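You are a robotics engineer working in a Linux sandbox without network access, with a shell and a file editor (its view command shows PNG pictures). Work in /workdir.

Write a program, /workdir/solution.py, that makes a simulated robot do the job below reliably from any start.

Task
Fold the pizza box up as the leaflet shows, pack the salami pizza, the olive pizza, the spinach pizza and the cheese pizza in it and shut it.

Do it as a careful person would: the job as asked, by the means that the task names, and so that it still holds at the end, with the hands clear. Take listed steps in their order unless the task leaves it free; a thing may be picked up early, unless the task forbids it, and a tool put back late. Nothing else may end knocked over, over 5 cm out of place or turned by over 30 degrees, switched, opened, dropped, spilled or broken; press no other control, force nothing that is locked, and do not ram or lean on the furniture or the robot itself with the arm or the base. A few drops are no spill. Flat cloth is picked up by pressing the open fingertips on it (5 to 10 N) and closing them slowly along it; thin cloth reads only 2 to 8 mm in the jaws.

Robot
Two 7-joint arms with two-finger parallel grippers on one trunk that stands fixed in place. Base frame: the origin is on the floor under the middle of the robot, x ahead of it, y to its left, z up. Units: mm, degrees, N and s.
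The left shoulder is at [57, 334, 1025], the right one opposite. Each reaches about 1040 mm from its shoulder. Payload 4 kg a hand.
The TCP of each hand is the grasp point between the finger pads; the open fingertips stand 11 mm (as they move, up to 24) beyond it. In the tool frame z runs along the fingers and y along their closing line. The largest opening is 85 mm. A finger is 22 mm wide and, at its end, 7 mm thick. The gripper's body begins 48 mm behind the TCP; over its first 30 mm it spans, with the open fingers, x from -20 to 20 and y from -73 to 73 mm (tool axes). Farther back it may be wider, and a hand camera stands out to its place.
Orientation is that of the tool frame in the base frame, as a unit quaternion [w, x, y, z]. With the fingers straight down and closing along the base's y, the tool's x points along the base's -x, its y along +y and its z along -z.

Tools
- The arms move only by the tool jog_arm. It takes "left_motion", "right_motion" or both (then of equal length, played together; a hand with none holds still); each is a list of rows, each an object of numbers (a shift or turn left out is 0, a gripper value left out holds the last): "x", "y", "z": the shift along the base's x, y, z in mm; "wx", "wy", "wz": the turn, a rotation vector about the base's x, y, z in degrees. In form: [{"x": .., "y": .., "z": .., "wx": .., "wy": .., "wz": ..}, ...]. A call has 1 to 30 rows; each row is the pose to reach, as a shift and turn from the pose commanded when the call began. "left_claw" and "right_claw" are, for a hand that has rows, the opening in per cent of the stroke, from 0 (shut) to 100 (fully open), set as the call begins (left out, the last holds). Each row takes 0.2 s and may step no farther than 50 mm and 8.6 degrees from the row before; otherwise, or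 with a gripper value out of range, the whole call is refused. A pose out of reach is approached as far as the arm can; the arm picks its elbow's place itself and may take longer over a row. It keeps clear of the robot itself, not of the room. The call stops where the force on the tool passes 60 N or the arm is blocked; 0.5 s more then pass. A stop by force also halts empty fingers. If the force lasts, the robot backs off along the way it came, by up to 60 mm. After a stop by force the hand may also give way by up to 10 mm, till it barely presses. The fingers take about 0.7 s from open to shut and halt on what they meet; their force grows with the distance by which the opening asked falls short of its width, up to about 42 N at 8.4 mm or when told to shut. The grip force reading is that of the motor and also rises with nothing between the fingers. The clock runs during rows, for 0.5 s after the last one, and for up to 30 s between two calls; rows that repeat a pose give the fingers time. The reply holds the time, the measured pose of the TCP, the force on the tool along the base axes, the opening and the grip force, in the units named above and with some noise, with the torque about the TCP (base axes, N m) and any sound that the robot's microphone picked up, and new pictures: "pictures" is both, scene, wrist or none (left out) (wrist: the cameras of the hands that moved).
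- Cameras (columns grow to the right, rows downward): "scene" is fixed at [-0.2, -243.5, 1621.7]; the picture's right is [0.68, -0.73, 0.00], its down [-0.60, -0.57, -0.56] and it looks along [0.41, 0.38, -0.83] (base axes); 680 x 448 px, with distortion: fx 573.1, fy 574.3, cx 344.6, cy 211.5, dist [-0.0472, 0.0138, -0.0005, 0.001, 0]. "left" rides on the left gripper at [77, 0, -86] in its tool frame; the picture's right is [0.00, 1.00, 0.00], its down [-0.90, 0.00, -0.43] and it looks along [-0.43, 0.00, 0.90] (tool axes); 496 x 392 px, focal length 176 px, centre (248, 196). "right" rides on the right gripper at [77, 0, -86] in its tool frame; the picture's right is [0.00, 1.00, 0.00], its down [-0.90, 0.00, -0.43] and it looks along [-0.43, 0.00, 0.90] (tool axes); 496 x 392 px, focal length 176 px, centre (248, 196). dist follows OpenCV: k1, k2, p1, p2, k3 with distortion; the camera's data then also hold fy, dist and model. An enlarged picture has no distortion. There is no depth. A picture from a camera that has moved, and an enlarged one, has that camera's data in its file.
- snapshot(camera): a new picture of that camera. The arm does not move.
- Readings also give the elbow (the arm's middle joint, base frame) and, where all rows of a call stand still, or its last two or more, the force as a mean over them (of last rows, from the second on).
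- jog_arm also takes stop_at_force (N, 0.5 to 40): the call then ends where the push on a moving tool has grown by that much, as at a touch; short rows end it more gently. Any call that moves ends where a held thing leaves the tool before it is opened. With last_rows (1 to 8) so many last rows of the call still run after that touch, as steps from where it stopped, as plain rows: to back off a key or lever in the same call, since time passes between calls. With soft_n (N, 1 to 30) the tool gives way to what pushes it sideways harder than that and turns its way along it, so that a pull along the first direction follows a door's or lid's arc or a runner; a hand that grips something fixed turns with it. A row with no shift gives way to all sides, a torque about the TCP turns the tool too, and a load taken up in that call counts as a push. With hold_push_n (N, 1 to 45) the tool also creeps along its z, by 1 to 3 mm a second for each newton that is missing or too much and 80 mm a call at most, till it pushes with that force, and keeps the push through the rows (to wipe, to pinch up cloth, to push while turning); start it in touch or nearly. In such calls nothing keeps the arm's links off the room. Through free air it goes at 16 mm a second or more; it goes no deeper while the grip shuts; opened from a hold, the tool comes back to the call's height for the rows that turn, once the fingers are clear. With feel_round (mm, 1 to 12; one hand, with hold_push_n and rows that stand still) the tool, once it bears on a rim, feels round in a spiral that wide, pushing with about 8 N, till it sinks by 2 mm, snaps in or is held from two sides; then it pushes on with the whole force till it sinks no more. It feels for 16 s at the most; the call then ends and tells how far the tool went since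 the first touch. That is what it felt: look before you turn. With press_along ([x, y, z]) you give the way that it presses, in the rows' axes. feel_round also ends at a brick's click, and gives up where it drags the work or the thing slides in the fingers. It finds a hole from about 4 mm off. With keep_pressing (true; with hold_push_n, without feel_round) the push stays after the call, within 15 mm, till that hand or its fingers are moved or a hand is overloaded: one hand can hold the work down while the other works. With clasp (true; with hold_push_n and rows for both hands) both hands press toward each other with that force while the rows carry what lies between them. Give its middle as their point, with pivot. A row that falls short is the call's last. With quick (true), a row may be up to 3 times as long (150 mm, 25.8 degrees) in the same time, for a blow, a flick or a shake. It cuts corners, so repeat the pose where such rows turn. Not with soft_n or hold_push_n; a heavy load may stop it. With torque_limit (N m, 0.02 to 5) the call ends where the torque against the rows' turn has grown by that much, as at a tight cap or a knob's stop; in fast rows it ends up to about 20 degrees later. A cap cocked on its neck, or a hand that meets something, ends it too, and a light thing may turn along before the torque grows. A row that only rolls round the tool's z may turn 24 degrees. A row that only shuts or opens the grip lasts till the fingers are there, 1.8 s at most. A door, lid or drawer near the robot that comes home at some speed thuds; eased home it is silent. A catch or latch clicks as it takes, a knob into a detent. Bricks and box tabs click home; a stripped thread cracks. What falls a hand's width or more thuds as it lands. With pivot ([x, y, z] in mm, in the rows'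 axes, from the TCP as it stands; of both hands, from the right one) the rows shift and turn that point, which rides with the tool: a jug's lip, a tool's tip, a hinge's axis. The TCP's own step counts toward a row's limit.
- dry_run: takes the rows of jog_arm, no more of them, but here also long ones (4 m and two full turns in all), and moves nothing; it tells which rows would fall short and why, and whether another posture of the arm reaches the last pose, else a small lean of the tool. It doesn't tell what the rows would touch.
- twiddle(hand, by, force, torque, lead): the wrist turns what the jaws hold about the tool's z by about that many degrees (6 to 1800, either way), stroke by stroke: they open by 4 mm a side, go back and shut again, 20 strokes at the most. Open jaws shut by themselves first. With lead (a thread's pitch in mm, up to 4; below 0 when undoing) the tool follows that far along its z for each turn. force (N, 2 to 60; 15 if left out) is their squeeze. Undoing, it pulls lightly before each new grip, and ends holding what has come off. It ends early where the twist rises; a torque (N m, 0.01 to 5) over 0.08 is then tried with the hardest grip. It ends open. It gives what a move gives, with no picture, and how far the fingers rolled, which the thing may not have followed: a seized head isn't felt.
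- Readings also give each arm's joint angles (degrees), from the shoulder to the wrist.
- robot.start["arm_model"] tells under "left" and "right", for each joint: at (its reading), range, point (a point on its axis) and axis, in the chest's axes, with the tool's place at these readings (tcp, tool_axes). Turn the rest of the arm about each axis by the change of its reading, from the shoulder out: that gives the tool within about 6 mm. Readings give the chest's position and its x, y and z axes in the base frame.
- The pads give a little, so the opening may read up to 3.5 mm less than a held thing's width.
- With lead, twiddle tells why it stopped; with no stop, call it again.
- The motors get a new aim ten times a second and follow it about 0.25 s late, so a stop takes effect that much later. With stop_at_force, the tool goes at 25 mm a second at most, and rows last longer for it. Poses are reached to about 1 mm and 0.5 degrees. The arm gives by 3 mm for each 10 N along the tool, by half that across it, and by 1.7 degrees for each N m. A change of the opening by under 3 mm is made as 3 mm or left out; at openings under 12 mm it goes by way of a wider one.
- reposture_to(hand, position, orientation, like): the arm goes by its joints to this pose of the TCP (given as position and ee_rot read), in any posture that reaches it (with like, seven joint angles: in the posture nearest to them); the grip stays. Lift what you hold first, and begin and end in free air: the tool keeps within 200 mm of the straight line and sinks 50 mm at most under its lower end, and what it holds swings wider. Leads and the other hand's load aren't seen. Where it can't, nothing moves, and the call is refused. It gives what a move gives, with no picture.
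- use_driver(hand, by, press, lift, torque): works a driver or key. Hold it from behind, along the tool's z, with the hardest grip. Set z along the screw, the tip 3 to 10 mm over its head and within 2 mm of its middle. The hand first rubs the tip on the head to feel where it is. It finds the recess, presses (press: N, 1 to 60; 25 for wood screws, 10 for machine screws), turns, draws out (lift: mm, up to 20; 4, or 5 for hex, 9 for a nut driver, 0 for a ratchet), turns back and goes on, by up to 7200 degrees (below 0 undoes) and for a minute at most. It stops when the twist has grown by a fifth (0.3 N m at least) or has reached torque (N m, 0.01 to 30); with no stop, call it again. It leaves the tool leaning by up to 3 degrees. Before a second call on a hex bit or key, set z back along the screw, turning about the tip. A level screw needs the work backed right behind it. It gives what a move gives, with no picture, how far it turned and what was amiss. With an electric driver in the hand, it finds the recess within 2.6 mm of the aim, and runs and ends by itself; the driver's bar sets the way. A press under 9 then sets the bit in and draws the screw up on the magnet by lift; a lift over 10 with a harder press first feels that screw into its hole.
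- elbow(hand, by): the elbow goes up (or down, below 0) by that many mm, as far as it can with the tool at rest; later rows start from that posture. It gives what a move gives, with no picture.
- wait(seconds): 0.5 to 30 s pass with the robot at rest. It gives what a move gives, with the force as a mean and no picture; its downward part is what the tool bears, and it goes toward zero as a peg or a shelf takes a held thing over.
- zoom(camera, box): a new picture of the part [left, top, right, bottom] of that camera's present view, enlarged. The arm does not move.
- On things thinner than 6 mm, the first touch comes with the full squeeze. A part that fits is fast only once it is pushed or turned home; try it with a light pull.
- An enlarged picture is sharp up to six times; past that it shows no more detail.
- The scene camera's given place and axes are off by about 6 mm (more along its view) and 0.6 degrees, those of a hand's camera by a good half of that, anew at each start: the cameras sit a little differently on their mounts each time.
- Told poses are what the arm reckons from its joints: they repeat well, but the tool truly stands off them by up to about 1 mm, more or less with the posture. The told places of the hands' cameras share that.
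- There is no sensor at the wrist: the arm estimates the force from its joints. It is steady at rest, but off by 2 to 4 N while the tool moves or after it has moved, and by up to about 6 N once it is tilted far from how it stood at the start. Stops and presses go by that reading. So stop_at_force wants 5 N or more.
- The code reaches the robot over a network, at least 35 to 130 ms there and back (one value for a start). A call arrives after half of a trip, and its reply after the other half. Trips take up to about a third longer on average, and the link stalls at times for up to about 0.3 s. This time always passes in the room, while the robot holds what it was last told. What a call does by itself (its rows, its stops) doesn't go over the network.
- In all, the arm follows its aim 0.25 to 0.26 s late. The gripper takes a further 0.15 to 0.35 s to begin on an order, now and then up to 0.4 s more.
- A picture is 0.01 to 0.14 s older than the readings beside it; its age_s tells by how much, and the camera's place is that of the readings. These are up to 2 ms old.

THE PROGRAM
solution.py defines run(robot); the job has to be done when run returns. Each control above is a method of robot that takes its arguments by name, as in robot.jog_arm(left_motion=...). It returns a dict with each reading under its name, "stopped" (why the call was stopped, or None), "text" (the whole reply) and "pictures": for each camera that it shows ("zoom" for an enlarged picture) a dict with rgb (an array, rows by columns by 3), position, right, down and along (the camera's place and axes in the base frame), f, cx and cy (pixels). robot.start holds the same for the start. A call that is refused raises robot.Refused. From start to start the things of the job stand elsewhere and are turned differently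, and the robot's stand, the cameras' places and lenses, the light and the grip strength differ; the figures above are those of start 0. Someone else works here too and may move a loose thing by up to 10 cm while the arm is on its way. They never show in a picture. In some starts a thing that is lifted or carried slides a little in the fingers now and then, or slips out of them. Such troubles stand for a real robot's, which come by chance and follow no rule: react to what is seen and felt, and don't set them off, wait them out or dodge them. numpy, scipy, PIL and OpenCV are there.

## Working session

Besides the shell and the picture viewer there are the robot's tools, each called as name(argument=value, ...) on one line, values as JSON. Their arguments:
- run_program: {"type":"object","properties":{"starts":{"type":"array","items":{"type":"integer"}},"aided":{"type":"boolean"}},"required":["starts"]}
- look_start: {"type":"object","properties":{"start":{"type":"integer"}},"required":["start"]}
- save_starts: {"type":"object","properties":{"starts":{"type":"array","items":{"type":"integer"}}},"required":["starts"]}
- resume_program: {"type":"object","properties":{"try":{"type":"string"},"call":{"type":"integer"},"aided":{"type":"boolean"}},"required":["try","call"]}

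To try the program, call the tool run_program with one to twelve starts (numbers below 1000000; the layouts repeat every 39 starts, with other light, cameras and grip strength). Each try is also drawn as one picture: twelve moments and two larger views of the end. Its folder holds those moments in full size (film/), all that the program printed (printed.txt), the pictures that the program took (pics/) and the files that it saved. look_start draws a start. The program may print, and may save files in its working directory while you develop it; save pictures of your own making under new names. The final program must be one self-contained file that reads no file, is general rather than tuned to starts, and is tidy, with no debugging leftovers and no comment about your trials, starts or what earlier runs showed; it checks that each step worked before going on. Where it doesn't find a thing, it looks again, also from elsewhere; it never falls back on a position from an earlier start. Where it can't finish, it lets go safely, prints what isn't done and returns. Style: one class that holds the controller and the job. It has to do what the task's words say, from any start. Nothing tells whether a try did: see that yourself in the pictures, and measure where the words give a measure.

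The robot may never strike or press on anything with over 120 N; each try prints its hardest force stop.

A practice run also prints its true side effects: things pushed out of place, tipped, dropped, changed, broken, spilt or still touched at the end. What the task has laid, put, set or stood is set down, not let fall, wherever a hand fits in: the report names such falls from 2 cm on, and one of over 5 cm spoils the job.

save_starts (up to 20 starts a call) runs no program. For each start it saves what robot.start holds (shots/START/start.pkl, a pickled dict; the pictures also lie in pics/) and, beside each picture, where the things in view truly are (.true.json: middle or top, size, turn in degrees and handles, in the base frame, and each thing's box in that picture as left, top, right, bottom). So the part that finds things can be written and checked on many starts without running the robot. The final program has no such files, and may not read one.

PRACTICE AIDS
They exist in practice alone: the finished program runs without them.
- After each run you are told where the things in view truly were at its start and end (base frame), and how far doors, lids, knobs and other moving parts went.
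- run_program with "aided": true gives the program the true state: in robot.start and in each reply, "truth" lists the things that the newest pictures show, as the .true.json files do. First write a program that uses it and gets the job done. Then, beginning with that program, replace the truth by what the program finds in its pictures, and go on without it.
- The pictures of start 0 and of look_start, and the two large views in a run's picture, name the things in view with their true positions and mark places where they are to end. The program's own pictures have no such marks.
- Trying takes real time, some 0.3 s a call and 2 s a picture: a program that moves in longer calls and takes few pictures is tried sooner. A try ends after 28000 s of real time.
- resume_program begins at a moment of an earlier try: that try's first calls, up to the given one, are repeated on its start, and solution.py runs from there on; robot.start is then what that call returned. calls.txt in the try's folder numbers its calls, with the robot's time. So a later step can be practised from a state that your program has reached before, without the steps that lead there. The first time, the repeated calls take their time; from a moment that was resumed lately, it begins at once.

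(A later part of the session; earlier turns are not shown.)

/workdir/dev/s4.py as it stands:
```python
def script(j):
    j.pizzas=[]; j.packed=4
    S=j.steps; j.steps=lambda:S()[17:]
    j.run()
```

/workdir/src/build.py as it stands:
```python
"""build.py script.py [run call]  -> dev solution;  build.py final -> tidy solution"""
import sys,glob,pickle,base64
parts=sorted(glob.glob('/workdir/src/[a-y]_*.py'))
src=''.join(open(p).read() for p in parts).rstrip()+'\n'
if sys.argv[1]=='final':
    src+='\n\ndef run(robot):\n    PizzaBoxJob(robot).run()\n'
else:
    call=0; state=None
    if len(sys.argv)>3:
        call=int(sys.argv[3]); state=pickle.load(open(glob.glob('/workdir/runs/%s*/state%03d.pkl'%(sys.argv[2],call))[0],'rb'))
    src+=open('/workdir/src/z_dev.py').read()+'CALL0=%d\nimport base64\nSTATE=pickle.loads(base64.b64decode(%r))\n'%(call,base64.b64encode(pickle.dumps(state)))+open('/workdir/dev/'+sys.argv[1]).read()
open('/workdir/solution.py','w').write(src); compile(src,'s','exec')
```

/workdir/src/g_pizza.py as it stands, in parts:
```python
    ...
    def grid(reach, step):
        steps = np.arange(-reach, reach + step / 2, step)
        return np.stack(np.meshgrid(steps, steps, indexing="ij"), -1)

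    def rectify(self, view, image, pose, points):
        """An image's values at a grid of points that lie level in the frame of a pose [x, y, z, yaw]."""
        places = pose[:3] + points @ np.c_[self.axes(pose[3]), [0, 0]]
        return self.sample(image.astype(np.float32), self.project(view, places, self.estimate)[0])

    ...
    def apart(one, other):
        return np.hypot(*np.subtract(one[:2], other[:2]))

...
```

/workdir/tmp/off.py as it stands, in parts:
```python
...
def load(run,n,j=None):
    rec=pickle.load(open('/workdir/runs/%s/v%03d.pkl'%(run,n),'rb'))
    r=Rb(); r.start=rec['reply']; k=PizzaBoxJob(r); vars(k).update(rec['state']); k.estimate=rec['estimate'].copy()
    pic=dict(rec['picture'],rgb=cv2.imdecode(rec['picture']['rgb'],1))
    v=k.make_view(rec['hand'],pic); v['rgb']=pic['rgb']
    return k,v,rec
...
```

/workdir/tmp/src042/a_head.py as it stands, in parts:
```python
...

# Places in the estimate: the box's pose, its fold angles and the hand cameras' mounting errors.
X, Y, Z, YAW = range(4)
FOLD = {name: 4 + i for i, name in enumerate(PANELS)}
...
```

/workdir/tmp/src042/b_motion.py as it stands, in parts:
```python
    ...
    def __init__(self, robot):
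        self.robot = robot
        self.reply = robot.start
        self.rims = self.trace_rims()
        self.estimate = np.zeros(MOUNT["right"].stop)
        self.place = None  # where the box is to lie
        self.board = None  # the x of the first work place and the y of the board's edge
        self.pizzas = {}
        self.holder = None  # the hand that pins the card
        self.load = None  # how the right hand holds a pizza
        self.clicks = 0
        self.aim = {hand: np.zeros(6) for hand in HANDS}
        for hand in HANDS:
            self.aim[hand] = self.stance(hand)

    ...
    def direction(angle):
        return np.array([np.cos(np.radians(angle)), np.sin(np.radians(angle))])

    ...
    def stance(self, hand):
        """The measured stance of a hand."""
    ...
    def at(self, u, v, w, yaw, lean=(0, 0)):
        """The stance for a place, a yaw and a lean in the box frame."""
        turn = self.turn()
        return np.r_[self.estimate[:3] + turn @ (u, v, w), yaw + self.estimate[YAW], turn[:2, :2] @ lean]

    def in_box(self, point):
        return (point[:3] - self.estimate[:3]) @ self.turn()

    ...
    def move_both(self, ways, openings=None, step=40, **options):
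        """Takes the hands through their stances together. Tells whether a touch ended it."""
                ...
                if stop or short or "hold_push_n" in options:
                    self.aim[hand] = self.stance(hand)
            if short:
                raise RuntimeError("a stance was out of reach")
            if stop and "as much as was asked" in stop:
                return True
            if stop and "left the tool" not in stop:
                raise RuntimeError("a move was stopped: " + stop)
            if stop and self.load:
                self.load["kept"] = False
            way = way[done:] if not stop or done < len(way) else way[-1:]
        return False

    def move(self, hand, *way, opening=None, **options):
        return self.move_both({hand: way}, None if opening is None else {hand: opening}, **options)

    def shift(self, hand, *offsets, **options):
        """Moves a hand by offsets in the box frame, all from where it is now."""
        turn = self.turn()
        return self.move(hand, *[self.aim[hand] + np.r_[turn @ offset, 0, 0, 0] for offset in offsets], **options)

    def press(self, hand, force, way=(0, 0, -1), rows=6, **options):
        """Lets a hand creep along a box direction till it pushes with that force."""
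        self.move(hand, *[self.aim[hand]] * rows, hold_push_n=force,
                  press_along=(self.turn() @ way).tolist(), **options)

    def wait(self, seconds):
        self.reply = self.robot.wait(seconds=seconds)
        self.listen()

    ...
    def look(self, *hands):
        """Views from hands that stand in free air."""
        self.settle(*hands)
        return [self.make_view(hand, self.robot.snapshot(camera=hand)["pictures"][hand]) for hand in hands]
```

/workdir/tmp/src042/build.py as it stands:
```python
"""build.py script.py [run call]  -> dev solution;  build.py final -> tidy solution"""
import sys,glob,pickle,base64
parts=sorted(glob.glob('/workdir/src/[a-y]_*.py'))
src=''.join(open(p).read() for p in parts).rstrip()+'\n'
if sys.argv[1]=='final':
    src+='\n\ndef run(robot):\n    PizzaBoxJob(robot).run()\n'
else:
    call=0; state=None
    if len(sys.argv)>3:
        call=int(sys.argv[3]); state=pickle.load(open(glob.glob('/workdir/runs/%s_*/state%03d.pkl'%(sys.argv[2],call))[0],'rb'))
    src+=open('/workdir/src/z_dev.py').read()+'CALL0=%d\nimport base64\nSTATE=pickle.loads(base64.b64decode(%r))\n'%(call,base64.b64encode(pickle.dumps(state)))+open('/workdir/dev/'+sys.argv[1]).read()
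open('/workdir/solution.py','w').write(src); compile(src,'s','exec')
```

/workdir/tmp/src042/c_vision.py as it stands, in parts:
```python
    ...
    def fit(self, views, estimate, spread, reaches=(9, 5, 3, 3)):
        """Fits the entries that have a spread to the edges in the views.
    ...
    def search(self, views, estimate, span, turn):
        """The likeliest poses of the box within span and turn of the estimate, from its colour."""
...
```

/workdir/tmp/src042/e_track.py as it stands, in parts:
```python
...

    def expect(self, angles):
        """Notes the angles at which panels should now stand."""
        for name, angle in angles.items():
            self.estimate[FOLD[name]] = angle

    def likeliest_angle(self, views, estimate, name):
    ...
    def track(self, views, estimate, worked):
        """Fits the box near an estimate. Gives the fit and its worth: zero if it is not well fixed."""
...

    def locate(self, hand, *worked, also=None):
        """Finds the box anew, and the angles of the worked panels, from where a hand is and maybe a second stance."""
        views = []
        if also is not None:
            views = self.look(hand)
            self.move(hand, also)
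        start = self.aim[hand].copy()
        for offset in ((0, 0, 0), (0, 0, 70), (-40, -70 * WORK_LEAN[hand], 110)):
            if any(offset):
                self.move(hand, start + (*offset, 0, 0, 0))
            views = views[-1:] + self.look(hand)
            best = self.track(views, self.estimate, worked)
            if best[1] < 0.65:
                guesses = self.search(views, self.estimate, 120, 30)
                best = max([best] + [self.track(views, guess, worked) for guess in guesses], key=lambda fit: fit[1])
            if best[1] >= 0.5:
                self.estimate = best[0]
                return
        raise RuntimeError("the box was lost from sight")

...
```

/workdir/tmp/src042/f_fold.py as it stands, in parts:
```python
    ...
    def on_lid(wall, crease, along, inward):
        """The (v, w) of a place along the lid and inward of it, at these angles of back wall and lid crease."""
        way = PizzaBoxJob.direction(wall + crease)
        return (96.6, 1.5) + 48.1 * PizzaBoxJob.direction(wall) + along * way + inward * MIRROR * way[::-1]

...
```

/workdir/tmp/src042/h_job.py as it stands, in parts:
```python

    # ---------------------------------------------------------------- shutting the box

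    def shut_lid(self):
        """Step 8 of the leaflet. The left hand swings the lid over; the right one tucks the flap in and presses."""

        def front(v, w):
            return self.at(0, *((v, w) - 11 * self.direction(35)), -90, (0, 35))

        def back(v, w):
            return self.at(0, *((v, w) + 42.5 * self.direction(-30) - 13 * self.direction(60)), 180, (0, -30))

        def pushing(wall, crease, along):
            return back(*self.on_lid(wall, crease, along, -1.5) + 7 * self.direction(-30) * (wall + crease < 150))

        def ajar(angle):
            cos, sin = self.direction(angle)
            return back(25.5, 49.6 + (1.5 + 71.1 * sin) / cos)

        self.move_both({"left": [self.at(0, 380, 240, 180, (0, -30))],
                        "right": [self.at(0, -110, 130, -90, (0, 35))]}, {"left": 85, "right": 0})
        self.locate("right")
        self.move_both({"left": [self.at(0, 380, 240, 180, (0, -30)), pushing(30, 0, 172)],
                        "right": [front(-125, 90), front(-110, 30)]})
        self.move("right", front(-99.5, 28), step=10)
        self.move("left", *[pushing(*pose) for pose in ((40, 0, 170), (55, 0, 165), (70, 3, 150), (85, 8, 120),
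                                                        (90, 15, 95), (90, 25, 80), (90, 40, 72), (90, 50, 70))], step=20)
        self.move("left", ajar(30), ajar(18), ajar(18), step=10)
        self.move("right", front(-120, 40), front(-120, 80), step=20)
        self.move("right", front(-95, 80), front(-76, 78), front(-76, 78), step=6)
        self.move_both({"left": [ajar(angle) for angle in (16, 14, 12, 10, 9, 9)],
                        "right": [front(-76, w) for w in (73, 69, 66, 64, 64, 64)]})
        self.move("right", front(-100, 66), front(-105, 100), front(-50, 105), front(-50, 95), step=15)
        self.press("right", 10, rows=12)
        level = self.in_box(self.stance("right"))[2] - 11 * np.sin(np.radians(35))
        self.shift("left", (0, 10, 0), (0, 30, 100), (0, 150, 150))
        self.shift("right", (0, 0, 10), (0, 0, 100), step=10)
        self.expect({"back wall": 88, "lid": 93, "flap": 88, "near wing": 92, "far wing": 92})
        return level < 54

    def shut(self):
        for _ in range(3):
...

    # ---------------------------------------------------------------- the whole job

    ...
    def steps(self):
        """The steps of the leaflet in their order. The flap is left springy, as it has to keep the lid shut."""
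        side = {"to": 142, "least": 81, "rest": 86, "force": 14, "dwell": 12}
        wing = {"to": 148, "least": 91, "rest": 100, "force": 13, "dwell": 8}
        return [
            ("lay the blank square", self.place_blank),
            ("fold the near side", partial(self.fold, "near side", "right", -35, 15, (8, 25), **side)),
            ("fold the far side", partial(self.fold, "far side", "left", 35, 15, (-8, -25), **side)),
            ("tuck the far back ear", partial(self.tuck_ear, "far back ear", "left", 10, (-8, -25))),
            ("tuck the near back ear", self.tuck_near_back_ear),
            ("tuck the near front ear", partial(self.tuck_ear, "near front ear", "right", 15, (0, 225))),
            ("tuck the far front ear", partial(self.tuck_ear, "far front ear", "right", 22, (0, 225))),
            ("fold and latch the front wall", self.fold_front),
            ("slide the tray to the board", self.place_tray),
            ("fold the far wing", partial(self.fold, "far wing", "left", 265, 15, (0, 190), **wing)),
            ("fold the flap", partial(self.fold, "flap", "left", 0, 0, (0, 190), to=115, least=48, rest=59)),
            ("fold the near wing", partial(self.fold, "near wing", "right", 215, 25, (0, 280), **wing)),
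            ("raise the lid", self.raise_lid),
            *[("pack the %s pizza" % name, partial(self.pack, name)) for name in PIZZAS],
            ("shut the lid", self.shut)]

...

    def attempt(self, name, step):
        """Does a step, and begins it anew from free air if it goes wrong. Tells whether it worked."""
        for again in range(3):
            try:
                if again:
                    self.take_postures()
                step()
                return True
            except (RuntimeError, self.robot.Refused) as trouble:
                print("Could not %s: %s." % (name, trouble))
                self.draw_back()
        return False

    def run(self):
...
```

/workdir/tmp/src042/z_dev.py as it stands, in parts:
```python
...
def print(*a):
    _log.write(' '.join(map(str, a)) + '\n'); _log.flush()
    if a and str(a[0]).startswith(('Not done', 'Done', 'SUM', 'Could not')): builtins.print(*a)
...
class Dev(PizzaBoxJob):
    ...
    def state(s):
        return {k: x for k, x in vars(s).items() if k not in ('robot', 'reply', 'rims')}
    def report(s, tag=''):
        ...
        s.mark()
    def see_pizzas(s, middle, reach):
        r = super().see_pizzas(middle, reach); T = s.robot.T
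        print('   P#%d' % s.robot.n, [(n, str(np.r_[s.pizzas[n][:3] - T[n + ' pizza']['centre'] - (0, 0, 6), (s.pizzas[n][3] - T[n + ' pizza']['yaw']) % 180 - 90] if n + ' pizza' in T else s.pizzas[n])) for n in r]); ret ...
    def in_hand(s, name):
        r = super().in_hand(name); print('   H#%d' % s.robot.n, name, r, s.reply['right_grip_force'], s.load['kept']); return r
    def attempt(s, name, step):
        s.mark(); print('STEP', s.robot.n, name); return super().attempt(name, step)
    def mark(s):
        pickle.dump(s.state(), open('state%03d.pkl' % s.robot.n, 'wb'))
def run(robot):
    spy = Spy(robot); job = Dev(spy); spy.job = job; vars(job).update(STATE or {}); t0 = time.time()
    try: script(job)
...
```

```bash
cd /workdir && grep -n "self.pizzas = {}" src/*.py; python3 - <<'E'
def sub(path, old, new, count=1):
    s=open(path).read(); assert old in s, (path, old[:60]); open(path,'w').write(s.replace(old,new,count))
sub('src/b_motion.py','        self.pizzas = {}\n','        self.pizzas = []  # the poses of the pizzas that were seen lately\n        self.packed = 0\n')
sub('src/b_motion.py','''            if stop and self.load:
                self.load["kept"] = False
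''','')
sub('src/e_track.py','''    def locate(self, hand, *worked, also=None):
        """Finds the box anew, and the angles of the worked panels, from where a hand is and maybe a second stance."""
        views = []
''','''    def locate(self, hand, *worked, also=None, shapes=()):
        """Finds the box anew, and the angles of the worked panels, from where a hand is and maybe a second stance.

        Shapes are sets of angles that the box may have taken instead of the expected ones.
        """
        views, guesses = [], [self.estimate] + [self.shaped(angles) for angles in shapes]
''')
sub('src/e_track.py','''            best = self.track(views, self.estimate, worked)
            if best[1] < 0.65:
                guesses = self.search(views, self.estimate, 120, 30)
                best = max([best] + [self.track(views, guess, worked) for guess in guesses], key=lambda fit: fit[1])
            if best[1] >= 0.5:
                self.estimate = best[0]
                return
''','''            fits = [self.track(views, guess, worked) for guess in guesses]
            if max(worth for _, worth in fits) < 0.65:
                fits += [self.track(views, found, worked)
                         for guess in guesses for found in self.search(views, guess, 120, 30)]
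            estimate, worth = max(fits, key=lambda fit: fit[1])
            if worth >= 0.5:
                self.estimate = estimate
                return
''')
sub('src/e_track.py','''    def expect(self, angles):
        """Notes the angles at which panels should now stand."""
        for name, angle in angles.items():
            self.estimate[FOLD[name]] = angle
''','''    def shaped(self, angles):
        """The estimate with some panels at other angles."""
        estimate = self.estimate.copy()
        estimate[[FOLD[name] for name in angles]] = list(angles.values())
        return estimate

    def expect(self, angles):
        """Notes the angles at which panels should now stand."""
        self.estimate = self.shaped(angles)
''')
p='src/h_job.py'; s=open(p).read()
tail=s[s.index('    # ---------------------------------------------------------------- the whole job'):]
new='''
    # ---------------------------------------------------------------- shutting the box

    def shut_lid(self):
        """Step 8 of the leaflet. Tells whether the lid went all the way down.

        The open left hand swings the lid over with one finger and keeps the back wall upright with the other.
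        The right hand first backs the box, then tucks the flap in and presses the lid home.
        """

        def front(v, w):
            return self.at(0, *((v, w) - 11 * self.direction(35)), -90, (0, 35))

        def back(place, finger, lean):
            tips = place + finger * 42.5 * self.direction(-lean)
            return self.at(0, *(tips - 13 * self.direction(90 - lean)), 180, (0, -lean))

        def pushing(wall, crease, along, lean):
            return back(self.on_lid(wall, crease, along, -4), 1, lean)

        def ajar(angle):
            return back(np.array([95.5, 44]), -1, angle + 4.5)

        self.move_both({"left": [self.at(0, 380, 270, 180, (0, -30))],
                        "right": [self.at(0, -110, 130, -90, (0, 35))]}, {"left": 85, "right": 0})
        self.locate("right", shapes=LID_SHAPES)
        self.move_both({"left": [self.at(0, 380, 270, 180, (0, -30)), pushing(30, 0, 172, 30)],
                        "right": [front(-125, 90), front(-110, 30)]})
        self.move("right", front(-99.5, 28), step=10)
        self.move("left", *[pushing(*pose) for pose in ((40, 0, 170, 33), (55, 0, 165, 40), (70, 4, 140, 50),
                                                        (80, 15, 105, 58))], ajar(56), step=20)
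        self.move("left", *map(ajar, (50, 44, 38, 33, 28, 24, 21, 18, 18)))
        self.move("right", front(-120, 40), front(-120, 80), step=20)
        self.move("right", front(-97, 77), front(-81, 72), front(-81, 72), step=6)
        tuck = ((16.5, -80.5, 68), (15, -80.5, 66), (13, -80.5, 64.5), (11, -81.5, 64.5), (9, -83, 64.5),
                (7, -85, 64.5), (6, -88, 64.5), (6, -100, 66))
        self.move_both({"left": [ajar(angle) for angle, _, _ in tuck], "right": [front(v, w) for _, v, w in tuck]})
        self.move("right", front(-105, 95), front(-50, 100), front(-50, 88), step=15)
        self.press("right", 10, rows=20)
        level = self.in_box(self.stance("right"))[2] - 11 * np.sin(np.radians(35))
        self.shift("left", (0, 5, 10), (0, 30, 100), (0, 180, 230))
        self.shift("right", (0, 0, 10), (0, 0, 100), step=10)
        return level < 54

    def lid_is_down(self):
        """Looks across the box from its near side: a lid that stood open would hide the table beyond its rim."""
        self.move("right", self.at(-110, -90, 150, -90, (0, 20)))
        self.locate("right", shapes=LID_SHAPES)
        view, strip = self.look("right")[0], self.grid(1, 0.1)
        rim = self.estimate[:4] + (0, 0, 50, 0)
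        return all(np.mean(self.rectify(view, view["kind"], rim, middle + strip * size) > 0.5) < 0.4
                   for middle, size in (((102, -60), (3, 20)), ((0, 112), (60, 5))))

    def shut(self):
        for _ in range(3):
            pressed = self.shut_lid()
            self.wait(5)
            if self.lid_is_down() and pressed:
                return
        raise RuntimeError("the lid would not stay shut")

'''
open(p,'w').write(new+tail)
sub(p,'''wing = {"to": 148, "least": 91, "rest": 100, "force": 13, "dwell": 8}''','''wing = {"to": 148, "least": 85, "rest": 94, "force": 13, "dwell": 3}''')
sub('src/a_head.py','''
# Places in the estimate''','''LID_SHAPES = [{"back wall": wall, "lid": lid, "flap": flap}  # shut, and the ways in which it springs open
              for wall, lid, flap in ((88, 93, 86), (88, 48, 65), (50, 48, 65))]

# Places in the estimate''')
p='src/z_dev.py'; s=open(p).read()
a=s.index('    def see_pizzas'); b=s.index('    def attempt')
s=s[:a]+'''    def see_pizzas(s, middle, reach):
        r = super().see_pizzas(middle, reach); T = [t for n, t in s.robot.T.items() if n.endswith(' pizza')]; out = []
        for n, p in r:
            t = min(T, key=lambda t: s.apart(p, t['centre'])) if T else None
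            out.append('%s%s %s' % (n, '(!%s)' % t['name'] if t and t['name'] != n + ' pizza' else '', np.r_[p[:3] - t['centre'] - (0, 0, 6), (p[3] - t['yaw']) % 180 - 90] if t else p))
        print('   P#%d' % s.robot.n, '; '.join(out)); return r
    def in_hand(s):
        r = super().in_hand(); print('   H#%d' % s.robot.n, r, s.reply['right_grip_force']); return r
    def lid_is_down(s):
        r = super().lid_is_down(); print('   LID', r); return r
'''+s[b:]
open(p,'w').write(s)
E
python3 src/build.py s4.py 042_start30 504; python3 tmp/t9.py
```

```text
src/b_motion.py:10:        self.pizzas = {}
042_start27 492 [np.float64(0.0), np.float64(0.0), np.float64(0.0)] [ 0.9 -0.4] 88 94 [0.0, 0.0]
042_start27 501 [np.float64(0.92), np.float64(0.58), np.float64(0.67)] [ 0.9 -0.6] 88 94 [0.0, 0.0]
042_start9 468 [np.float64(0.0), np.float64(0.0), np.float64(0.56)] [0.9 6.9] 88 94 [0.0, 0.0]
042_start9 477 [np.float64(0.99), np.float64(0.59), np.float64(0.0)] [ 0.7 -0.4] 88 94 [0.0, 0.0]
042_start9 498 [np.float64(0.0), np.float64(0.0), np.float64(0.0)] [ 1.  -2.1] 88 94 [0.0, 0.0]
042_start35 572 [np.float64(0.99), np.float64(0.0), np.float64(0.81)] [ 1.  -0.3] 87 93 [0.0, 0.0]
042_start30 524 [np.float64(0.0), np.float64(0.0), np.float64(0.96)] [ 0.4 -0.9] 86 44 [0.0, 0.77]
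042_start30 557 [np.float64(0.0), np.float64(0.0), np.float64(0.97)] [0.1 0.3] 90 50 [0.0, 0.88]
042_start30 584 [np.float64(0.0), np.float64(0.0), np.float64(0.0)] [-1.8 54.4] 68 51 [0.0, 1.0]
042_start30 536 [np.float64(0.0), np.float64(0.23), np.float64(0.88)] [-0.1 -1.5] 50 44 [0.0, 1.0]
042_start30 563 [np.float64(0.0), np.float64(0.23), np.float64(0.85)] [-0.6 -1. ] 90 50 [0.0, 1.0]
042_start30 605 [np.float64(0.0), np.float64(0.0), np.float64(0.83)] [-0.1 -1.7] 51 51 [0.0, 1.0]
```

```bash
cd /workdir && python3 - <<'E'
p='src/h_job.py'; s=open(p).read()
s=s.replace('self.at(-110, -90, 150, -90, (0, 20))','self.at(-110, -170, 170, -90, (0, 15))').replace('((102, -60), (3, 20))','((99.5, -60), (2.5, 20))')
open(p,'w').write(s)
E
python3 src/build.py s4.py 042_start30 504; grep -n "^50[3-5] \|^ *50[3-5]" runs/042_start30/calls.txt | cut -c1-150
```

```text
503:503 783.2 s wait
504:504 783.3 s snapshot
505:505 787.0 s jog_arm
```

resume_program(try="042_start30", call=504, aided=true)

```text
start 30: the program ran to its end; ended at 783 s after 0 calls; force stops 0; side effects: none; picture: runs/043_start30/film.png
truly, at the start (base frame, mm): pizza box middle [510.0, 59.0, 741.0], turned 5.0 degrees; salami pizza middle [515.0, -274.0, 760.0], turned -91.0 degrees; pizza box inside top [510.0, 61.0, 743.0], turned 5.0 degrees; olive pizza middle [511.0, -191.0, 760.0], turned -89.0 degrees; spinach pizza middle [629.0, -270.0, 760.0], turned -87.0 degrees; cheese pizza middle [625.0, -186.0, 760.0], turned -85.0 degrees; pizza box right side middle [626.0, 69.0, 741.0], turned to 0.0 degrees (shut 90.0, open 0.0); pizza box back wall middle [500.0, 180.0, 741.0], turned to -0.0 degrees (shut 90.0, open 0.0); pizza box right back ear middle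 [615.0, 189.0, 741.0], turned to 0.0 degrees (shut 90.0, open 0.0); pizza box front wall middle [521.0, -61.0, 741.0], turned to -0.0 degrees (shut 90.0, open 0.0); pizza box left side middle [395.0, 49.0, 741.0], turned to 0.0 degrees (shut 90.0, open 0.0); pizza box right front ear middle [636.0, -53.0, 741.0], turned to -0.0 degrees (shut 90.0, open 0.0); pizza box wall top middle [523.0, -88.0, 741.0], turned to -0.0 degrees (shut 90.0, open 0.0); pizza box left back ear middle [385.0, 169.0, 741.0], turned to 0.0 degrees (shut 90.0, open 0.0); leaflet middle [796.0, 136.0, 873.0], turned -84.0 degrees; pizza box inner wall middle [526.0, -115.0, 741.0], turned to 0.0 degrees (shut 90.0, open 0.0)
truly, at the end (base frame, mm): pizza box middle [476.0, 72.0, 741.0], turned 1.0 degrees; salami pizza middle [511.0, 115.0, 753.0], turned -179.0 degrees; pizza box inside top [476.0, 74.0, 743.0], turned 1.0 degrees; olive pizza middle [439.0, 113.0, 753.0], turned -179.0 degrees; spinach pizza middle [513.0, 37.0, 753.0], turned -178.0 degrees; cheese pizza middle [442.0, 35.0, 753.0], turned -178.0 degrees; pizza box wall top middle [479.0, -21.0, 790.0], turned to 89.0 degrees (shut 90.0, open 0.0); pizza box lid flap middle [470.0, 347.0, 906.0], turned to 56.4 degrees (shut 90.0, open 0.0); pizza box inner wall middle [479.0, -18.0, 766.0], turned to 90.2 degrees (shut 90.0, open 0.0); pizza box front wall middle [479.0, -25.0, 766.0], turned to 89.4 degrees (shut 90.0, open 0.0); pizza box left front ear middle [416.0, -23.0, 766.0], turned to 89.6 degrees (shut 90.0, open 0.0); pizza box right front ear middle [541.0, -20.0, 766.0], turned to 89.6 degrees (shut 90.0, open 0.0); pizza box left side middle [385.0, 70.0, 766.0], turned to 89.2 degrees (shut 90.0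, open 0.0); pizza box right side middle [568.0, 74.0, 766.0], turned to 89.2 degrees (shut 90.0, open 0.0); pizza box left lid wing middle [389.0, 266.0, 846.0], turned to 102.5 degrees (shut 90.0, open 0.0); pizza box lid middle [471.0, 277.0, 829.0], turned to -0.4 degrees (shut 90.0, open 0.0)
truly, parts that move: pizza box right side turns from 90 (shut) to 0 (open) degrees: 0 at the start, 0 to 142.7 on the way, 89.2 at the end; pizza box back wall turns from 90 (shut) to 0 (open) degrees: -0 at the start, -1.4 to 39.3 on the way, 39.3 at the end; pizza box right back ear turns from 90 (shut) to 0 (open) degrees: 0 at the start, -18.5 to 172 on the way, 93 at the end; pizza box front wall turns from 90 (shut) to 0 (open) degrees: -0 at the start, -0 to 90.5 on the way, 89.4 at the end; pizza box left side turns from 90 (shut) to 0 (open) degrees: 0 at the start, 0 to 143.9 on the way, 89.2 at the end; pizza box right front ear turns from 90 (shut) to 0 (open) degrees: -0 at the start, -18.5 to 171.9 on the way, 89.6 at the end; pizza box wall top turns from 90 (shut) to 0 (open) degrees: -0 at the start, -0 to 90.6 on the way, 89 at the end; pizza box left back ear turns from 90 (shut) to 0 (open) degrees: 0 at the start, -21.8 to 172 on the way, 94.8 at the end
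AttributeError: Can't get local object 'script.<locals>.<lambda>'
```

```bash
cd /workdir && sed -i "s/if k not in ('robot', 'reply', 'rims')/if k not in ('robot', 'reply', 'rims', 'steps')/" src/z_dev.py && python3 src/build.py s4.py 042_start30 504
cat > dev/lg.sh <<'E'
#!/bin/bash
# lg.sh RUN_startN from to [width]
awk -v a=$2 -v b=$3 'BEGIN{n=a} { if (match($0,/^#[0-9]+/)) n=substr($0,2,RLENGTH-1)+0; else if (NR==1) n=0; if (n>=a && n<=b) print }' /workdir/runs/$1/log.txt | if [ -z "$P" ]; then sed -E 's/(cheese|spinach|olive|salami) pizza \[[^]]*\] y[-0-9.]+ t[0-9]+ ?//g'; else cat; fi | sed -E 's/ +/ /g; s/\[ /[/g; s/ \]/]/g; s/ -?0\.[0-9]? -?0\.[0-9]?\]/]/g' | grep -v "^ T: *$" | cut -c1-${4:-200}
E
cat tmp/mock.py | head -40
```

```text
exec(open('/workdir/tmp/off.py').read())
class Mock:
    class Refused(Exception): pass
    def __init__(s,reply): s.r=dict(reply); s.start=s.r; s.n=0
    def out(s): return dict(s.r,text='',stopped=None)
    def jog_arm(s,**k):
        s.n+=1; json.dumps(k)
        for h in HANDS:
            if h+'_motion' in k:
                rows=np.array([[r[c] for c in ('x','y','z','wx','wy','wz')] for r in k[h+'_motion']]); assert len(rows)<=30
                d=np.diff(np.r_[[np.zeros(6)],rows],axis=0); assert np.linalg.norm(d[:,:3],axis=1).max()<=50
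                R=Rotation.from_rotvec(np.r_[[np.zeros(3)],rows[:,3:]],degrees=True); assert np.degrees((R[1:]*R[:-1].inv()).magnitude().max())<=8.6
                s.r[h+'_position']=np.add(s.r[h+'_position'],rows[-1,:3])
                s.r[h+'_ee_rot']=np.roll((R[-1]*Rotation.from_quat(np.roll(s.r[h+'_ee_rot'],-1))).as_quat(),1)
            if h+'_claw' in k: assert 0<=k[h+'_claw']<=100; s.r[h+'_opening']=k[h+'_claw']*.85
        return s.out()
    def wait(s,seconds): return s.out()
    def snapshot(s,camera): return {'pictures':{camera:s.pic}}
if __name__=='__main__':
    j,v,rec=load('041_start35',int(sorted(glob.glob('/workdir/runs/041_start35/v*.pkl'))[-4][-7:-4]))
    m=Mock(rec['reply']); m.pic=dict(rec['picture'],rgb=v['rgb']); j.robot=m; j.board=(390,j.board_edge)
    j.locate=lambda *a,**k:None
    j.look=lambda h:[v]
    j.seek('olive'); print(j.pizzas)
    for n in j.pizzas: print(n,[j.finger_room(n,j.pizzas[n],e) for e in (0,1)])
    j.in_hand=lambda n:np.zeros(2)
    print(j.pick('olive'),j.load, j.set_in_box('olive'), j.in_box(j.aim['right'])); j.release()
    j.see_pizzas=lambda *a:['olive']; j.pizzas['olive'][1]-=27
    print(j.pick('olive')); j.make_room('olive'); print(j.aim['right'],j.pizzas['olive'])
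    j.shut_lid(); j.draw_back(); print(m.n, [n for n,_ in j.steps()])
```

resume_program(try="042_start30", call=504, aided=true)

```text
start 30: the program ran to its end; ended at 826 s after 21 calls; force stops 0; side effects: none; picture: runs/044_start30/film.png
truly, at the start (base frame, mm): pizza box middle [510.0, 59.0, 741.0], turned 5.0 degrees; salami pizza middle [515.0, -274.0, 760.0], turned -91.0 degrees; pizza box inside top [510.0, 61.0, 743.0], turned 5.0 degrees; olive pizza middle [511.0, -191.0, 760.0], turned -89.0 degrees; spinach pizza middle [629.0, -270.0, 760.0], turned -87.0 degrees; cheese pizza middle [625.0, -186.0, 760.0], turned -85.0 degrees; pizza box right side middle [626.0, 69.0, 741.0], turned to 0.0 degrees (shut 90.0, open 0.0); pizza box back wall middle [500.0, 180.0, 741.0], turned to -0.0 degrees (shut 90.0, open 0.0); pizza box right back ear middle [615.0, 189.0, 741.0], turned to 0.0 degrees (shut 90.0, open 0.0); pizza box front wall middle [521.0, -61.0, 741.0], turned to -0.0 degrees (shut 90.0, open 0.0); pizza box left side middle [395.0, 49.0, 741.0], turned to 0.0 degrees (shut 90.0, open 0.0); pizza box right front ear middle [636.0, -53.0, 741.0], turned to -0.0 degrees (shut 90.0, open 0.0); pizza box wall top middle [523.0, -88.0, 741.0], turned to -0.0 degrees (shut 90.0, open 0.0); pizza box left back ear middle [385.0, 169.0, 741.0], turned to 0.0 degrees (shut 90.0, open 0.0); leaflet middle [796.0, 136.0, 873.0], turned -84.0 degrees; pizza box inner wall middle [526.0, -115.0, 741.0], turned to 0.0 degrees (shut 90.0, open 0.0)
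truly, at the end (base frame, mm): pizza box middle [477.0, 69.0, 741.0], turned 1.0 degrees; salami pizza middle [512.0, 112.0, 753.0], turned -179.0 degrees; pizza box inside top [477.0, 71.0, 743.0], turned 1.0 degrees; olive pizza middle [439.0, 110.0, 753.0], turned -179.0 degrees; spinach pizza middle [513.0, 35.0, 753.0], turned -178.0 degrees; cheese pizza middle [442.0, 32.0, 753.0], turned -178.0 degrees; pizza box wall top middle [479.0, -24.0, 790.0], turned to 89.0 degrees (shut 90.0, open 0.0); pizza box front wall middle [479.0, -28.0, 766.0], turned to 89.4 degrees (shut 90.0, open 0.0); pizza box inner wall middle [479.0, -20.0, 766.0], turned to 90.2 degrees (shut 90.0, open 0.0); pizza box lid flap middle [479.0, -16.0, 763.0], turned to 85.5 degrees (shut 90.0, open 0.0); pizza box left side middle [385.0, 67.0, 766.0], turned to 89.7 degrees (shut 90.0, open 0.0); pizza box left lid wing middle [394.0, 71.0, 768.0], turned to 102.3 degrees (shut 90.0, open 0.0); pizza box lid middle [477.0, 76.0, 786.0], turned to 94.3 degrees (shut 90.0, open 0.0); serving board middle [570.0, -230.0, 745.0], turned -88.0 degrees; pizza box back wall middle [474.0, 167.0, 766.0], turned to 87.8 degrees (shut 90.0, open 0.0); pizza box right lid wing middle [561.0, 76.0, 767.0], turned to 97.1 degrees (shut 90.0, open 0.0)
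truly, parts that move: pizza box right side turns from 90 (shut) to 0 (open) degrees: 0 at the start, 0 to 89.7 on the way, 89.7 at the end; pizza box back wall turns from 90 (shut) to 0 (open) degrees: -0 at the start, -0 to 90.7 on the way, 87.8 at the end; pizza box right back ear turns from 90 (shut) to 0 (open) degrees: 0 at the start, 0 to 93.4 on the way, 92.3 at the end; pizza box front wall turns from 90 (shut) to 0 (open) degrees: -0 at the start, -0 to 89.4 on the way, 89.4 at the end; pizza box left side turns from 90 (shut) to 0 (open) degrees: 0 at the start, 0 to 89.7 on the way, 89.7 at the end; pizza box right front ear turns from 90 (shut) to 0 (open) degrees: -0 at the start, -0 to -0 on the way, -0 at the end; pizza box wall top turns from 90 (shut) to 0 (open) degrees: -0 at the start, -0 to 89 on the way, 89 at the end; pizza box left back ear turns from 90 (shut) to 0 (open) degrees: 0 at the start, 0 to 94.8 on the way, 92.4 at the end
Done: the box is folded, packed and shut.
```

```bash
cd /workdir && dev/lg.sh 044_start30 504 530 170
```

```text
#505 786s shut_lid L [0.3 380. 270.1 180.1 0.1 -30.] F[-2.1 -3.1 -2.2] o85.2 g0 R [0.6 -109.8 130.2 -89.8 -0.2 35.2] F[2.2 2.5 -1.1] o0.0 g26 
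 T: wall_top=89 front_wall=89 inner_wall=90 lid_flap=56 Fside=89 Nside=89 Nback_ear=95 Fback_ear=93 back_wall=39
 E#507 R [0.99, 0.0, 0.27, 0.75] [476.6 70.8 739.9 1.6] err [0.6 -1.2] 
#508 790s shut_lid L [0.1 319.6 75.1 180.2 -0. -30.1] F[0.1 -1.7 -0.8] o85.2 g0 R [-0.3 -118.9 23.6 -89.9 -0.3 35.] F[0.8 1.3 -1.4] o0.0 g27 
 T: Nlid_wing=102 Flid_wing=97
#509 791s shut_lid R [0.1 -108.8 20.9 -89.9 -0.2 34.9] F[0.9 2.1 0.4] o0.0 g26 
#510 795s shut_lid L [-0.8 62.8 74. 180. -0.2 -60.9] F[0.3] o85.2 g1 
 T: pizza box [476, 69, 741] y1.0 t0 lid=31 back_wall=91
#511 798s shut_lid L [0.9 51.8 48.9 180.2 -0. -22.6] F[-1. -0.2 1.7] o85.2 g0 
 T: lid=70
#512 799s shut_lid R [-0.1 -129.3 74.2 -89.9 0.1 34.9] F[1.1 1.4 0.3] o0.0 g26 
#513 801s shut_lid R [0.2 -90.9 64.6 -90. 0.1 34.8] F[2. -2.4 -1.2] o0.0 g25 
 T: lid_flap=96 back_wall=90
#514 804s shut_lid L [1.2 52.4 42.2 180.2 -0.1 -10.7] F[-0.5 1.1 7.] o86.8 g3 R [-0.4 -109. 59.9 -89.9 0. 35.] F[1.9 1.6 -0.6] o0.0 g26 
 T: lid=80 back_wall=91
#515 806s shut_lid R [-0.4 -58.8 81.8 -89.9 0. 35.] F[1.6 1.9 -1.4] o0.0 g26 
#516 807s shut_lid R [0.2 -59.1 75.8 -89.9 0.1 34.9] F[1.6 1.1 -1.4] o0.0 g26 stopped in row 3 (left hand): LEFT
 T: lid_flap=92 lid=86 back_wall=89
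#517 811s shut_lid R [-0.1 -58.3 51. -89.9 0.1 35.1] F[0.6 0.6 10.2] o0.0 g24 
 T: lid_flap=86 lid=94 back_wall=88 Nback_ear=92
#518 814s shut_lid L [2. 231.2 271.2 180.3 -0. -10.4] F[-2.2 -2.3 -0.1] o85.2 g0 
#519 816s shut_lid R [-0. -59. 147.4 -89.9 0.1 34.9] F[1.5 1.4 -1.2] o0.0 g26 
#521 823s lid_is_down R [-110.3 -171.6 165.6 -90.4 0.1 15.3] F[2.6 2.4 -1.4] o0.0 g26 
 E#523 R [0.96, 0.96, 0.77, 0.96] [477.2 68.7 739.9 1.5] err [0.2 -0.3] near back ear 95(92), far back ear 95(92), back wall 39(88), lid 0(94), far wing 101(97), flap 57(
 LID True
Done: the box is folded, packed and shut.
real time 78.68510508537292 cpu 1.099514014
```

```bash
cd /workdir && cat > dev/s5.py <<'E'
def script(j):
    j.pizzas=[]; j.packed=4
    mb=j.move_both; cnt=[0]
    def spoil(ways, *a, **k):
        cnt[0]+=1
        if 'right' in ways and 6<cnt[0]<12:
            ways=dict(ways); ways['right']=[j.at(0,-170,120,-90,(0,35))]; k.pop('hold_push_n',0); k.pop('press_along',0)
        return mb(ways,*a,**k)
    Dev.move_both=lambda s,*a,**k: spoil(*a,**k)
    S=j.steps; j.steps=lambda:S()[17:]
    j.run()
E
python3 src/build.py s5.py 042_start30 504
```

```text
(no output)
```

resume_program(try="042_start30", call=504, aided=true)

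```text
start 30: the program ran to its end; ended at 1298 s after 220 calls; force stops 0; side effects: none; picture: runs/045_start30/film.png
truly, at the start (base frame, mm): pizza box middle [510.0, 59.0, 741.0], turned 5.0 degrees; salami pizza middle [515.0, -274.0, 760.0], turned -91.0 degrees; pizza box inside top [510.0, 61.0, 743.0], turned 5.0 degrees; olive pizza middle [511.0, -191.0, 760.0], turned -89.0 degrees; spinach pizza middle [629.0, -270.0, 760.0], turned -87.0 degrees; cheese pizza middle [625.0, -186.0, 760.0], turned -85.0 degrees; pizza box right side middle [626.0, 69.0, 741.0], turned to 0.0 degrees (shut 90.0, open 0.0); pizza box back wall middle [500.0, 180.0, 741.0], turned to -0.0 degrees (shut 90.0, open 0.0); pizza box right back ear middle [615.0, 189.0, 741.0], turned to 0.0 degrees (shut 90.0, open 0.0); pizza box front wall middle [521.0, -61.0, 741.0], turned to -0.0 degrees (shut 90.0, open 0.0); pizza box left side middle [395.0, 49.0, 741.0], turned to 0.0 degrees (shut 90.0, open 0.0); pizza box right front ear middle [636.0, -53.0, 741.0], turned to -0.0 degrees (shut 90.0, open 0.0); pizza box wall top middle [523.0, -88.0, 741.0], turned to -0.0 degrees (shut 90.0, open 0.0); pizza box left back ear middle [385.0, 169.0, 741.0], turned to 0.0 degrees (shut 90.0, open 0.0); leaflet middle [796.0, 136.0, 873.0], turned -84.0 degrees; pizza box inner wall middle [526.0, -115.0, 741.0], turned to 0.0 degrees (shut 90.0, open 0.0)
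truly, at the end (base frame, mm): pizza box middle [474.0, 149.0, 741.0], turned 1.0 degrees; salami pizza middle [509.0, 193.0, 753.0], turned -178.0 degrees; pizza box inside top [474.0, 150.0, 743.0], turned 1.0 degrees; olive pizza middle [436.0, 190.0, 753.0], turned -179.0 degrees; spinach pizza middle [511.0, 113.0, 753.0], turned -179.0 degrees; cheese pizza middle [439.0, 110.0, 753.0], turned -179.0 degrees; pizza box lid flap middle [475.0, 111.0, 911.0], turned to -83.8 degrees (shut 90.0, open 0.0); pizza box wall top middle [476.0, 55.0, 790.0], turned to 88.8 degrees (shut 90.0, open 0.0); pizza box front wall middle [476.0, 52.0, 766.0], turned to 89.4 degrees (shut 90.0, open 0.0); pizza box inner wall middle [476.0, 59.0, 766.0], turned to 90.3 degrees (shut 90.0, open 0.0); pizza box left lid wing middle [391.0, 161.0, 828.0], turned to 101.4 degrees (shut 90.0, open 0.0); pizza box left side middle [383.0, 147.0, 766.0], turned to 89.6 degrees (shut 90.0, open 0.0); pizza box lid middle [474.0, 177.0, 842.0], turned to 62.8 degrees (shut 90.0, open 0.0); pizza box back wall middle [472.0, 248.0, 765.0], turned to 82.3 degrees (shut 90.0, open 0.0); pizza box right lid wing middle [557.0, 165.0, 828.0], turned to 100.7 degrees (shut 90.0, open 0.0); pizza box left back ear middle [407.0, 241.0, 766.0], turned to 89.1 degrees (shut 90.0, open 0.0)
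truly, parts that move: pizza box right side turns from 90 (shut) to 0 (open) degrees: 0 at the start, 0 to 90.4 on the way, 90.4 at the end; pizza box back wall turns from 90 (shut) to 0 (open) degrees: -0 at the start, -0 to 90.7 on the way, 82.3 at the end; pizza box right back ear turns from 90 (shut) to 0 (open) degrees: 0 at the start, 0 to 103.5 on the way, 89.5 at the end; pizza box front wall turns from 90 (shut) to 0 (open) degrees: -0 at the start, -0 to 89.4 on the way, 89.4 at the end; pizza box left side turns from 90 (shut) to 0 (open) degrees: 0 at the start, 0 to 89.7 on the way, 89.6 at the end; pizza box right front ear turns from 90 (shut) to 0 (open) degrees: -0 at the start, -0 to -0 on the way, -0 at the end; pizza box wall top turns from 90 (shut) to 0 (open) degrees: -0 at the start, -0 to 89 on the way, 88.8 at the end; pizza box left back ear turns from 90 (shut) to 0 (open) degrees: 0 at the start, 0 to 95.7 on the way, 89.1 at the end
Could not shut the lid: the lid would not stay shut.
Could not shut the lid: the lid would not stay shut.
Could not shut the lid: the lid would not stay shut.
Not done: shut the lid.
```

```bash
cd /workdir && dev/lg.sh 045_start30 511 560 150
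```

```text
#511 798s spoil L [0.7 51.3 48.5 180.2 0.1 -22.4] F[-1.7 1.5 1.8] o85.2 g1 
 T: lid=71
#512 800s spoil R [-0.7 -128.5 73.9 -89.9 0. 35.] F[1.4 1.5 -0.6] o0.0 g26 
#513 802s spoil R [-0. -169.4 120.7 -89.9 0.1 34.9] F[2.1 0.4 -1.8] o0.0 g26 
#514 805s spoil L [-0.3 51.3 38.8 180.3 -0.1 -10.8] F[-1.4 0. 1.2] o85.2 g1 R [-0.2 -169.2 120.3 -89.9 0. 35.] F[2.1 0.6 -2.] o0.0 g26 
 T: lid=83
#515 806s spoil R [-0.2 -169.2 120.3 -89.9 0. 35.] F[2.1 0.7 -1.9] o0.0 g26 
#516 807s spoil R [-0.2 -169.2 120.3 -89.9 0. 35.] F[2.2 0.5 -1.9] o0.0 g26 
#517 810s spoil L [0. 230.4 268.4 180.3 -0.1 -10.7] F[0.3] o85.2 g0 
 T: lid=48
#518 813s spoil R [-0.2 -169.3 220.4 -89.9 0. 35.] F[1.2 2.3 -1.5] o0.0 g26 
#520 820s spoil R [-110.3 -170.2 170.4 -90.2 0.2 15.] F[1.5 1. -0.6] o0.0 g26 
 T: back_wall=51
 E#522 R [0.95, 0.95, 0.75, 0.95] [477.1 68.9 739.9 1.4] err [0.1 -1.1] back wall 39(51), lid 0(48), near wing 100(102), far wing 101(97)
 LID True
#525 825s spoil L [0. 379.5 269.5 179.9 0.1 -30.] F[0.7 -3.2 -0.4] o85.2 g0 R [0.5 -109.9 129.5 -89.8 -0.3 34.9] F[1.3 2.5 -1.2] o0.0 g26 
 E#527 R [0.79, 0.0, 0.25, 0.94] [476.8 68.5 739.9 1.4] err [-0.2 -1.5] near wing 100(102), far wing 101(97), flap 65(56)
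#528 828s spoil L [-0.1 319.4 74.9 179.9 -0.1 -30.1] F[-0.3 -2.3 -0.3] o85.2 g0 R [-1. -119.2 24. -89.8 -0.3 34.9] F[1. 2.9 -1.3] o0.0 g26 
 T: Nback_ear=90 Fback_ear=90
#529 830s spoil R [-0.3 -108.2 22.1 -89.8 -0.3 34.9] F[1.6 2.8 -0.8] o0.0 g26 
#530 834s spoil L [0.2 63.2 75.9 180. -0. -60.4] F[-0.6 0.9 4.] o84.8 g0 
 T: pizza box [477, 67, 741] y1.0 t0 lid=60 back_wall=83
#531 836s spoil L [0.2 50.7 50.3 180.3 -0.1 -22.5] F[1.4 -0.8 6.] o84.8 g0 
 T: lid=73 back_wall=88
#532 837s spoil R [-0.8 -129.7 74.7 -90. -0.2 34.8] F[0.5] o0.0 g26 
#533 839s spoil R [-0.6 -90.7 65.6 -90. 0.1 34.9] F[0.1 -1.7 -0.5] o0.0 g25 
 T: lid_flap=92 back_wall=85
#534 842s spoil L [1.2 48.8 48.5 179.7 0.3 -12.2] F[-1.4 -0.3 18.7] o86.5 g1 R [-0.2 -111.3 57.5 -90.1 0.1 34.6] F[3.2 -2.8 -1.] o0.0 g25 
 T: lid_flap=59 lid=79
#535 844s spoil R [-0. -59.2 82.1 -89.8 0. 35.] F[1.1 -0.8 1.6] o0.0 g24 
 T: pizza box [479, 73, 741] y2.0 t0 lid_flap=-136 lid=86 back_wall=90
#536 848s spoil R [-0.7 -57.8 66.4 -89.6 -0. 35.4] F[0.3 -1. 10.6] o0.0 g25 
 T: lid_flap=-140 lid=92
#537 851s spoil L [0.3 230.9 267.8 180.3 0. -10.4] F[-0.2] o85.2 g0 
#538 854s spoil R [-0.7 -59. 161.4 -89.9 0.2 35.] F[-0.1 3. -1.8] o0.0 g26 
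 T: pizza box [479, 83, 741] y2.0 t0 lid_flap=-82 lid=56 Nback_ear=89
#540 861s spoil R [-110.2 -171.7 165.2 -90.4 0.4 14.6] F[0. 1.6 -0.1] o0.0 g26 
 T: back_wall=51
 E#542 R [0.98, 0.98, 0.88, 0.98] [478.7 82.8 739.9 1.9] err [-0.3 -0.2] near back ear 95(89), far back ear 95(90), lid 48(56), far wing 101(97), flap
 LID True
#545 866s spoil L [-0.3 379.6 268.9 180. -0.2 -30.1] F[-0.7 -2.1 0.4] o85.2 g0 R [-0.8 -110.5 131.2 -89.9 -0.3 35.1] F[2.1 2.1 0.5] o0.0 g26 
 E#547 R [0.9, 0.0, 0.25, 0.9] [479.3 82. 739.9 2.] err [0.3 -1.] near back ear 95(89), far back ear 95(90), lid 48(56), far wing 101(97), flap 65(-82
#548 870s spoil L [0.4 319.3 75.8 179.9 -0.2 -30.1] F[-0.6 -2. -2.1] o85.2 g0 R [-0.1 -119.3 23.4 -90.1 -0.1 35.2] F[2. 0.5 -1.6] o0.0 g26 
 T: Fback_ear=88
#549 872s spoil R [0.2 -108.7 20.9 -90. -0.1 35.1] F[0.8 1.9 -1.2] o0.0 g27 
#550 876s spoil L [1.3 64.2 76.6 179.9 -0.1 -60.2] F[-1.4 2.1 5.6] o84.0 g0 
 T: pizza box [479, 79, 741] y2.0 t0 lid=58 back_wall=76 Fback_ear=104 Nback_ear=96
#551 878s spoil L [0.5 50.7 50.4 180.1 0.1 -22.4] F[-1.6 -0.9 6.6] o84.8 g0 
 T: lid=76 back_wall=86 Fback_ear=89 Nback_ear=89 Flid_wing=100
#552 879s spoil R [0. -129.3 73.2 -90. -0.1 35.1] F[0.6] o0.0 g26 
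#553 882s spoil R [0.2 -89.9 64.8 -90.1 -0.1 35.2] F[1.5] o0.0 g26 
#554 884s spoil L [0.4 50.3 40.9 180.2 -0. -10.1] F[-1. -3.3 7.] o85.2 g0 R [0.2 -108.4 59.4 -90.1 -0.1 35.2] F[0.7 1. -0.3] o0.0 g26 
 T: lid=87 back_wall=87
#555 886s spoil R [1.3 -59.2 81.1 -90.1 -0.1 35.2] F[1.5] o0.0 g26 
 T: lid_flap=-139 lid=90 Nlid_wing=102
#556 891s spoil R [0.6 -57.8 68.2 -89.9 -0.1 35.6] F[-1.3 -1.5 9.3] o0.0 g25 
 T: lid=95
#557 894s spoil L [-0. 231.3 269.1 180.1 0.2 -10.6] F[0. -2.3 0.] o85.2 g0 
 T: Fside=90
#558 896s spoil R [1.1 -58.2 163.1 -90. -0. 35.1] F[-0.9 1.4 -0.7] o0.0 g26 
 T: pizza box [478, 94, 741] y2.0 t0 lid_flap=-84 lid=62 back_wall=82
#560 903s spoil R [-110.2 -171.4 164.5 -90.1 -0.1 14.5] F[0.8 1.8 0.] o0.0 g26 
 E#562 R [0.94, 0.94, 0.89, 0.94] [478.4 93.2 739.9 1.9] err [0.4 -0.8] near back ear 95(89), far back ear 95(89), back wall 50(82), lid 48(62), flap 
 LID True
Could not shut the lid: the lid would not stay shut.
```

```bash
cd /workdir && cat > tmp/sub.py <<'E'
def sub(path, old, new, count=1):
    path='/workdir/src/'+path; s=open(path).read(); assert old in s, (path, old[:70]); open(path,'w').write(s.replace(old,new,count))
E
python3 - <<'E'
import sys; sys.path.insert(0,'/workdir/tmp')
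from sub import sub
p='h_job.py'
sub(p,'''            return back(np.array([95.5, 44]), -1, angle + 4.5)
''','''            return back((95.5, np.interp(angle, [30, 70], [44, 38])), -1, angle + 4.5)
''')
sub(p,'''        self.move("left", *[pushing(*pose) for pose in ((40, 0, 170, 33), (55, 0, 165, 40), (70, 4, 140, 50),
                                                        (80, 15, 105, 58))], ajar(56), step=20)
        self.move("left", *map(ajar, (50, 44, 38, 33, 28, 24, 21, 18, 18)))
''','''        self.move("left", pushing(40, 0, 170, 33), pushing(55, 0, 165, 45), pushing(66, 3, 140, 62),
                  back((150, 36), -1, 74.5), ajar(70), ajar(70), step=15)
        self.move("left", *map(ajar, (63, 56, 50, 44, 38, 33, 28, 24, 21, 18, 18)))
''')
sub(p,'''        self.move("right", front(-105, 95), front(-50, 100), front(-50, 88), step=15)
''','''        self.move("right", front(-135, 66), front(-135, 120), front(-50, 120), front(-50, 92), step=20)
''')
sub(p,'self.at(-110, -170, 170, -90, (0, 15))','self.at(-110, -150, 170, -90, (0, 30))')
sub(p,'''        return all(np.mean(self.rectify(view, view["kind"], rim, middle + strip * size) > 0.5) < 0.4
''','''        return all(self.rectify(view, view["free"] & (view["kind"] <= 0), rim, middle + strip * size).mean() > 0.6
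''')
E
python3 src/build.py s5.py 042_start30 504
```

```text
(no output)
```

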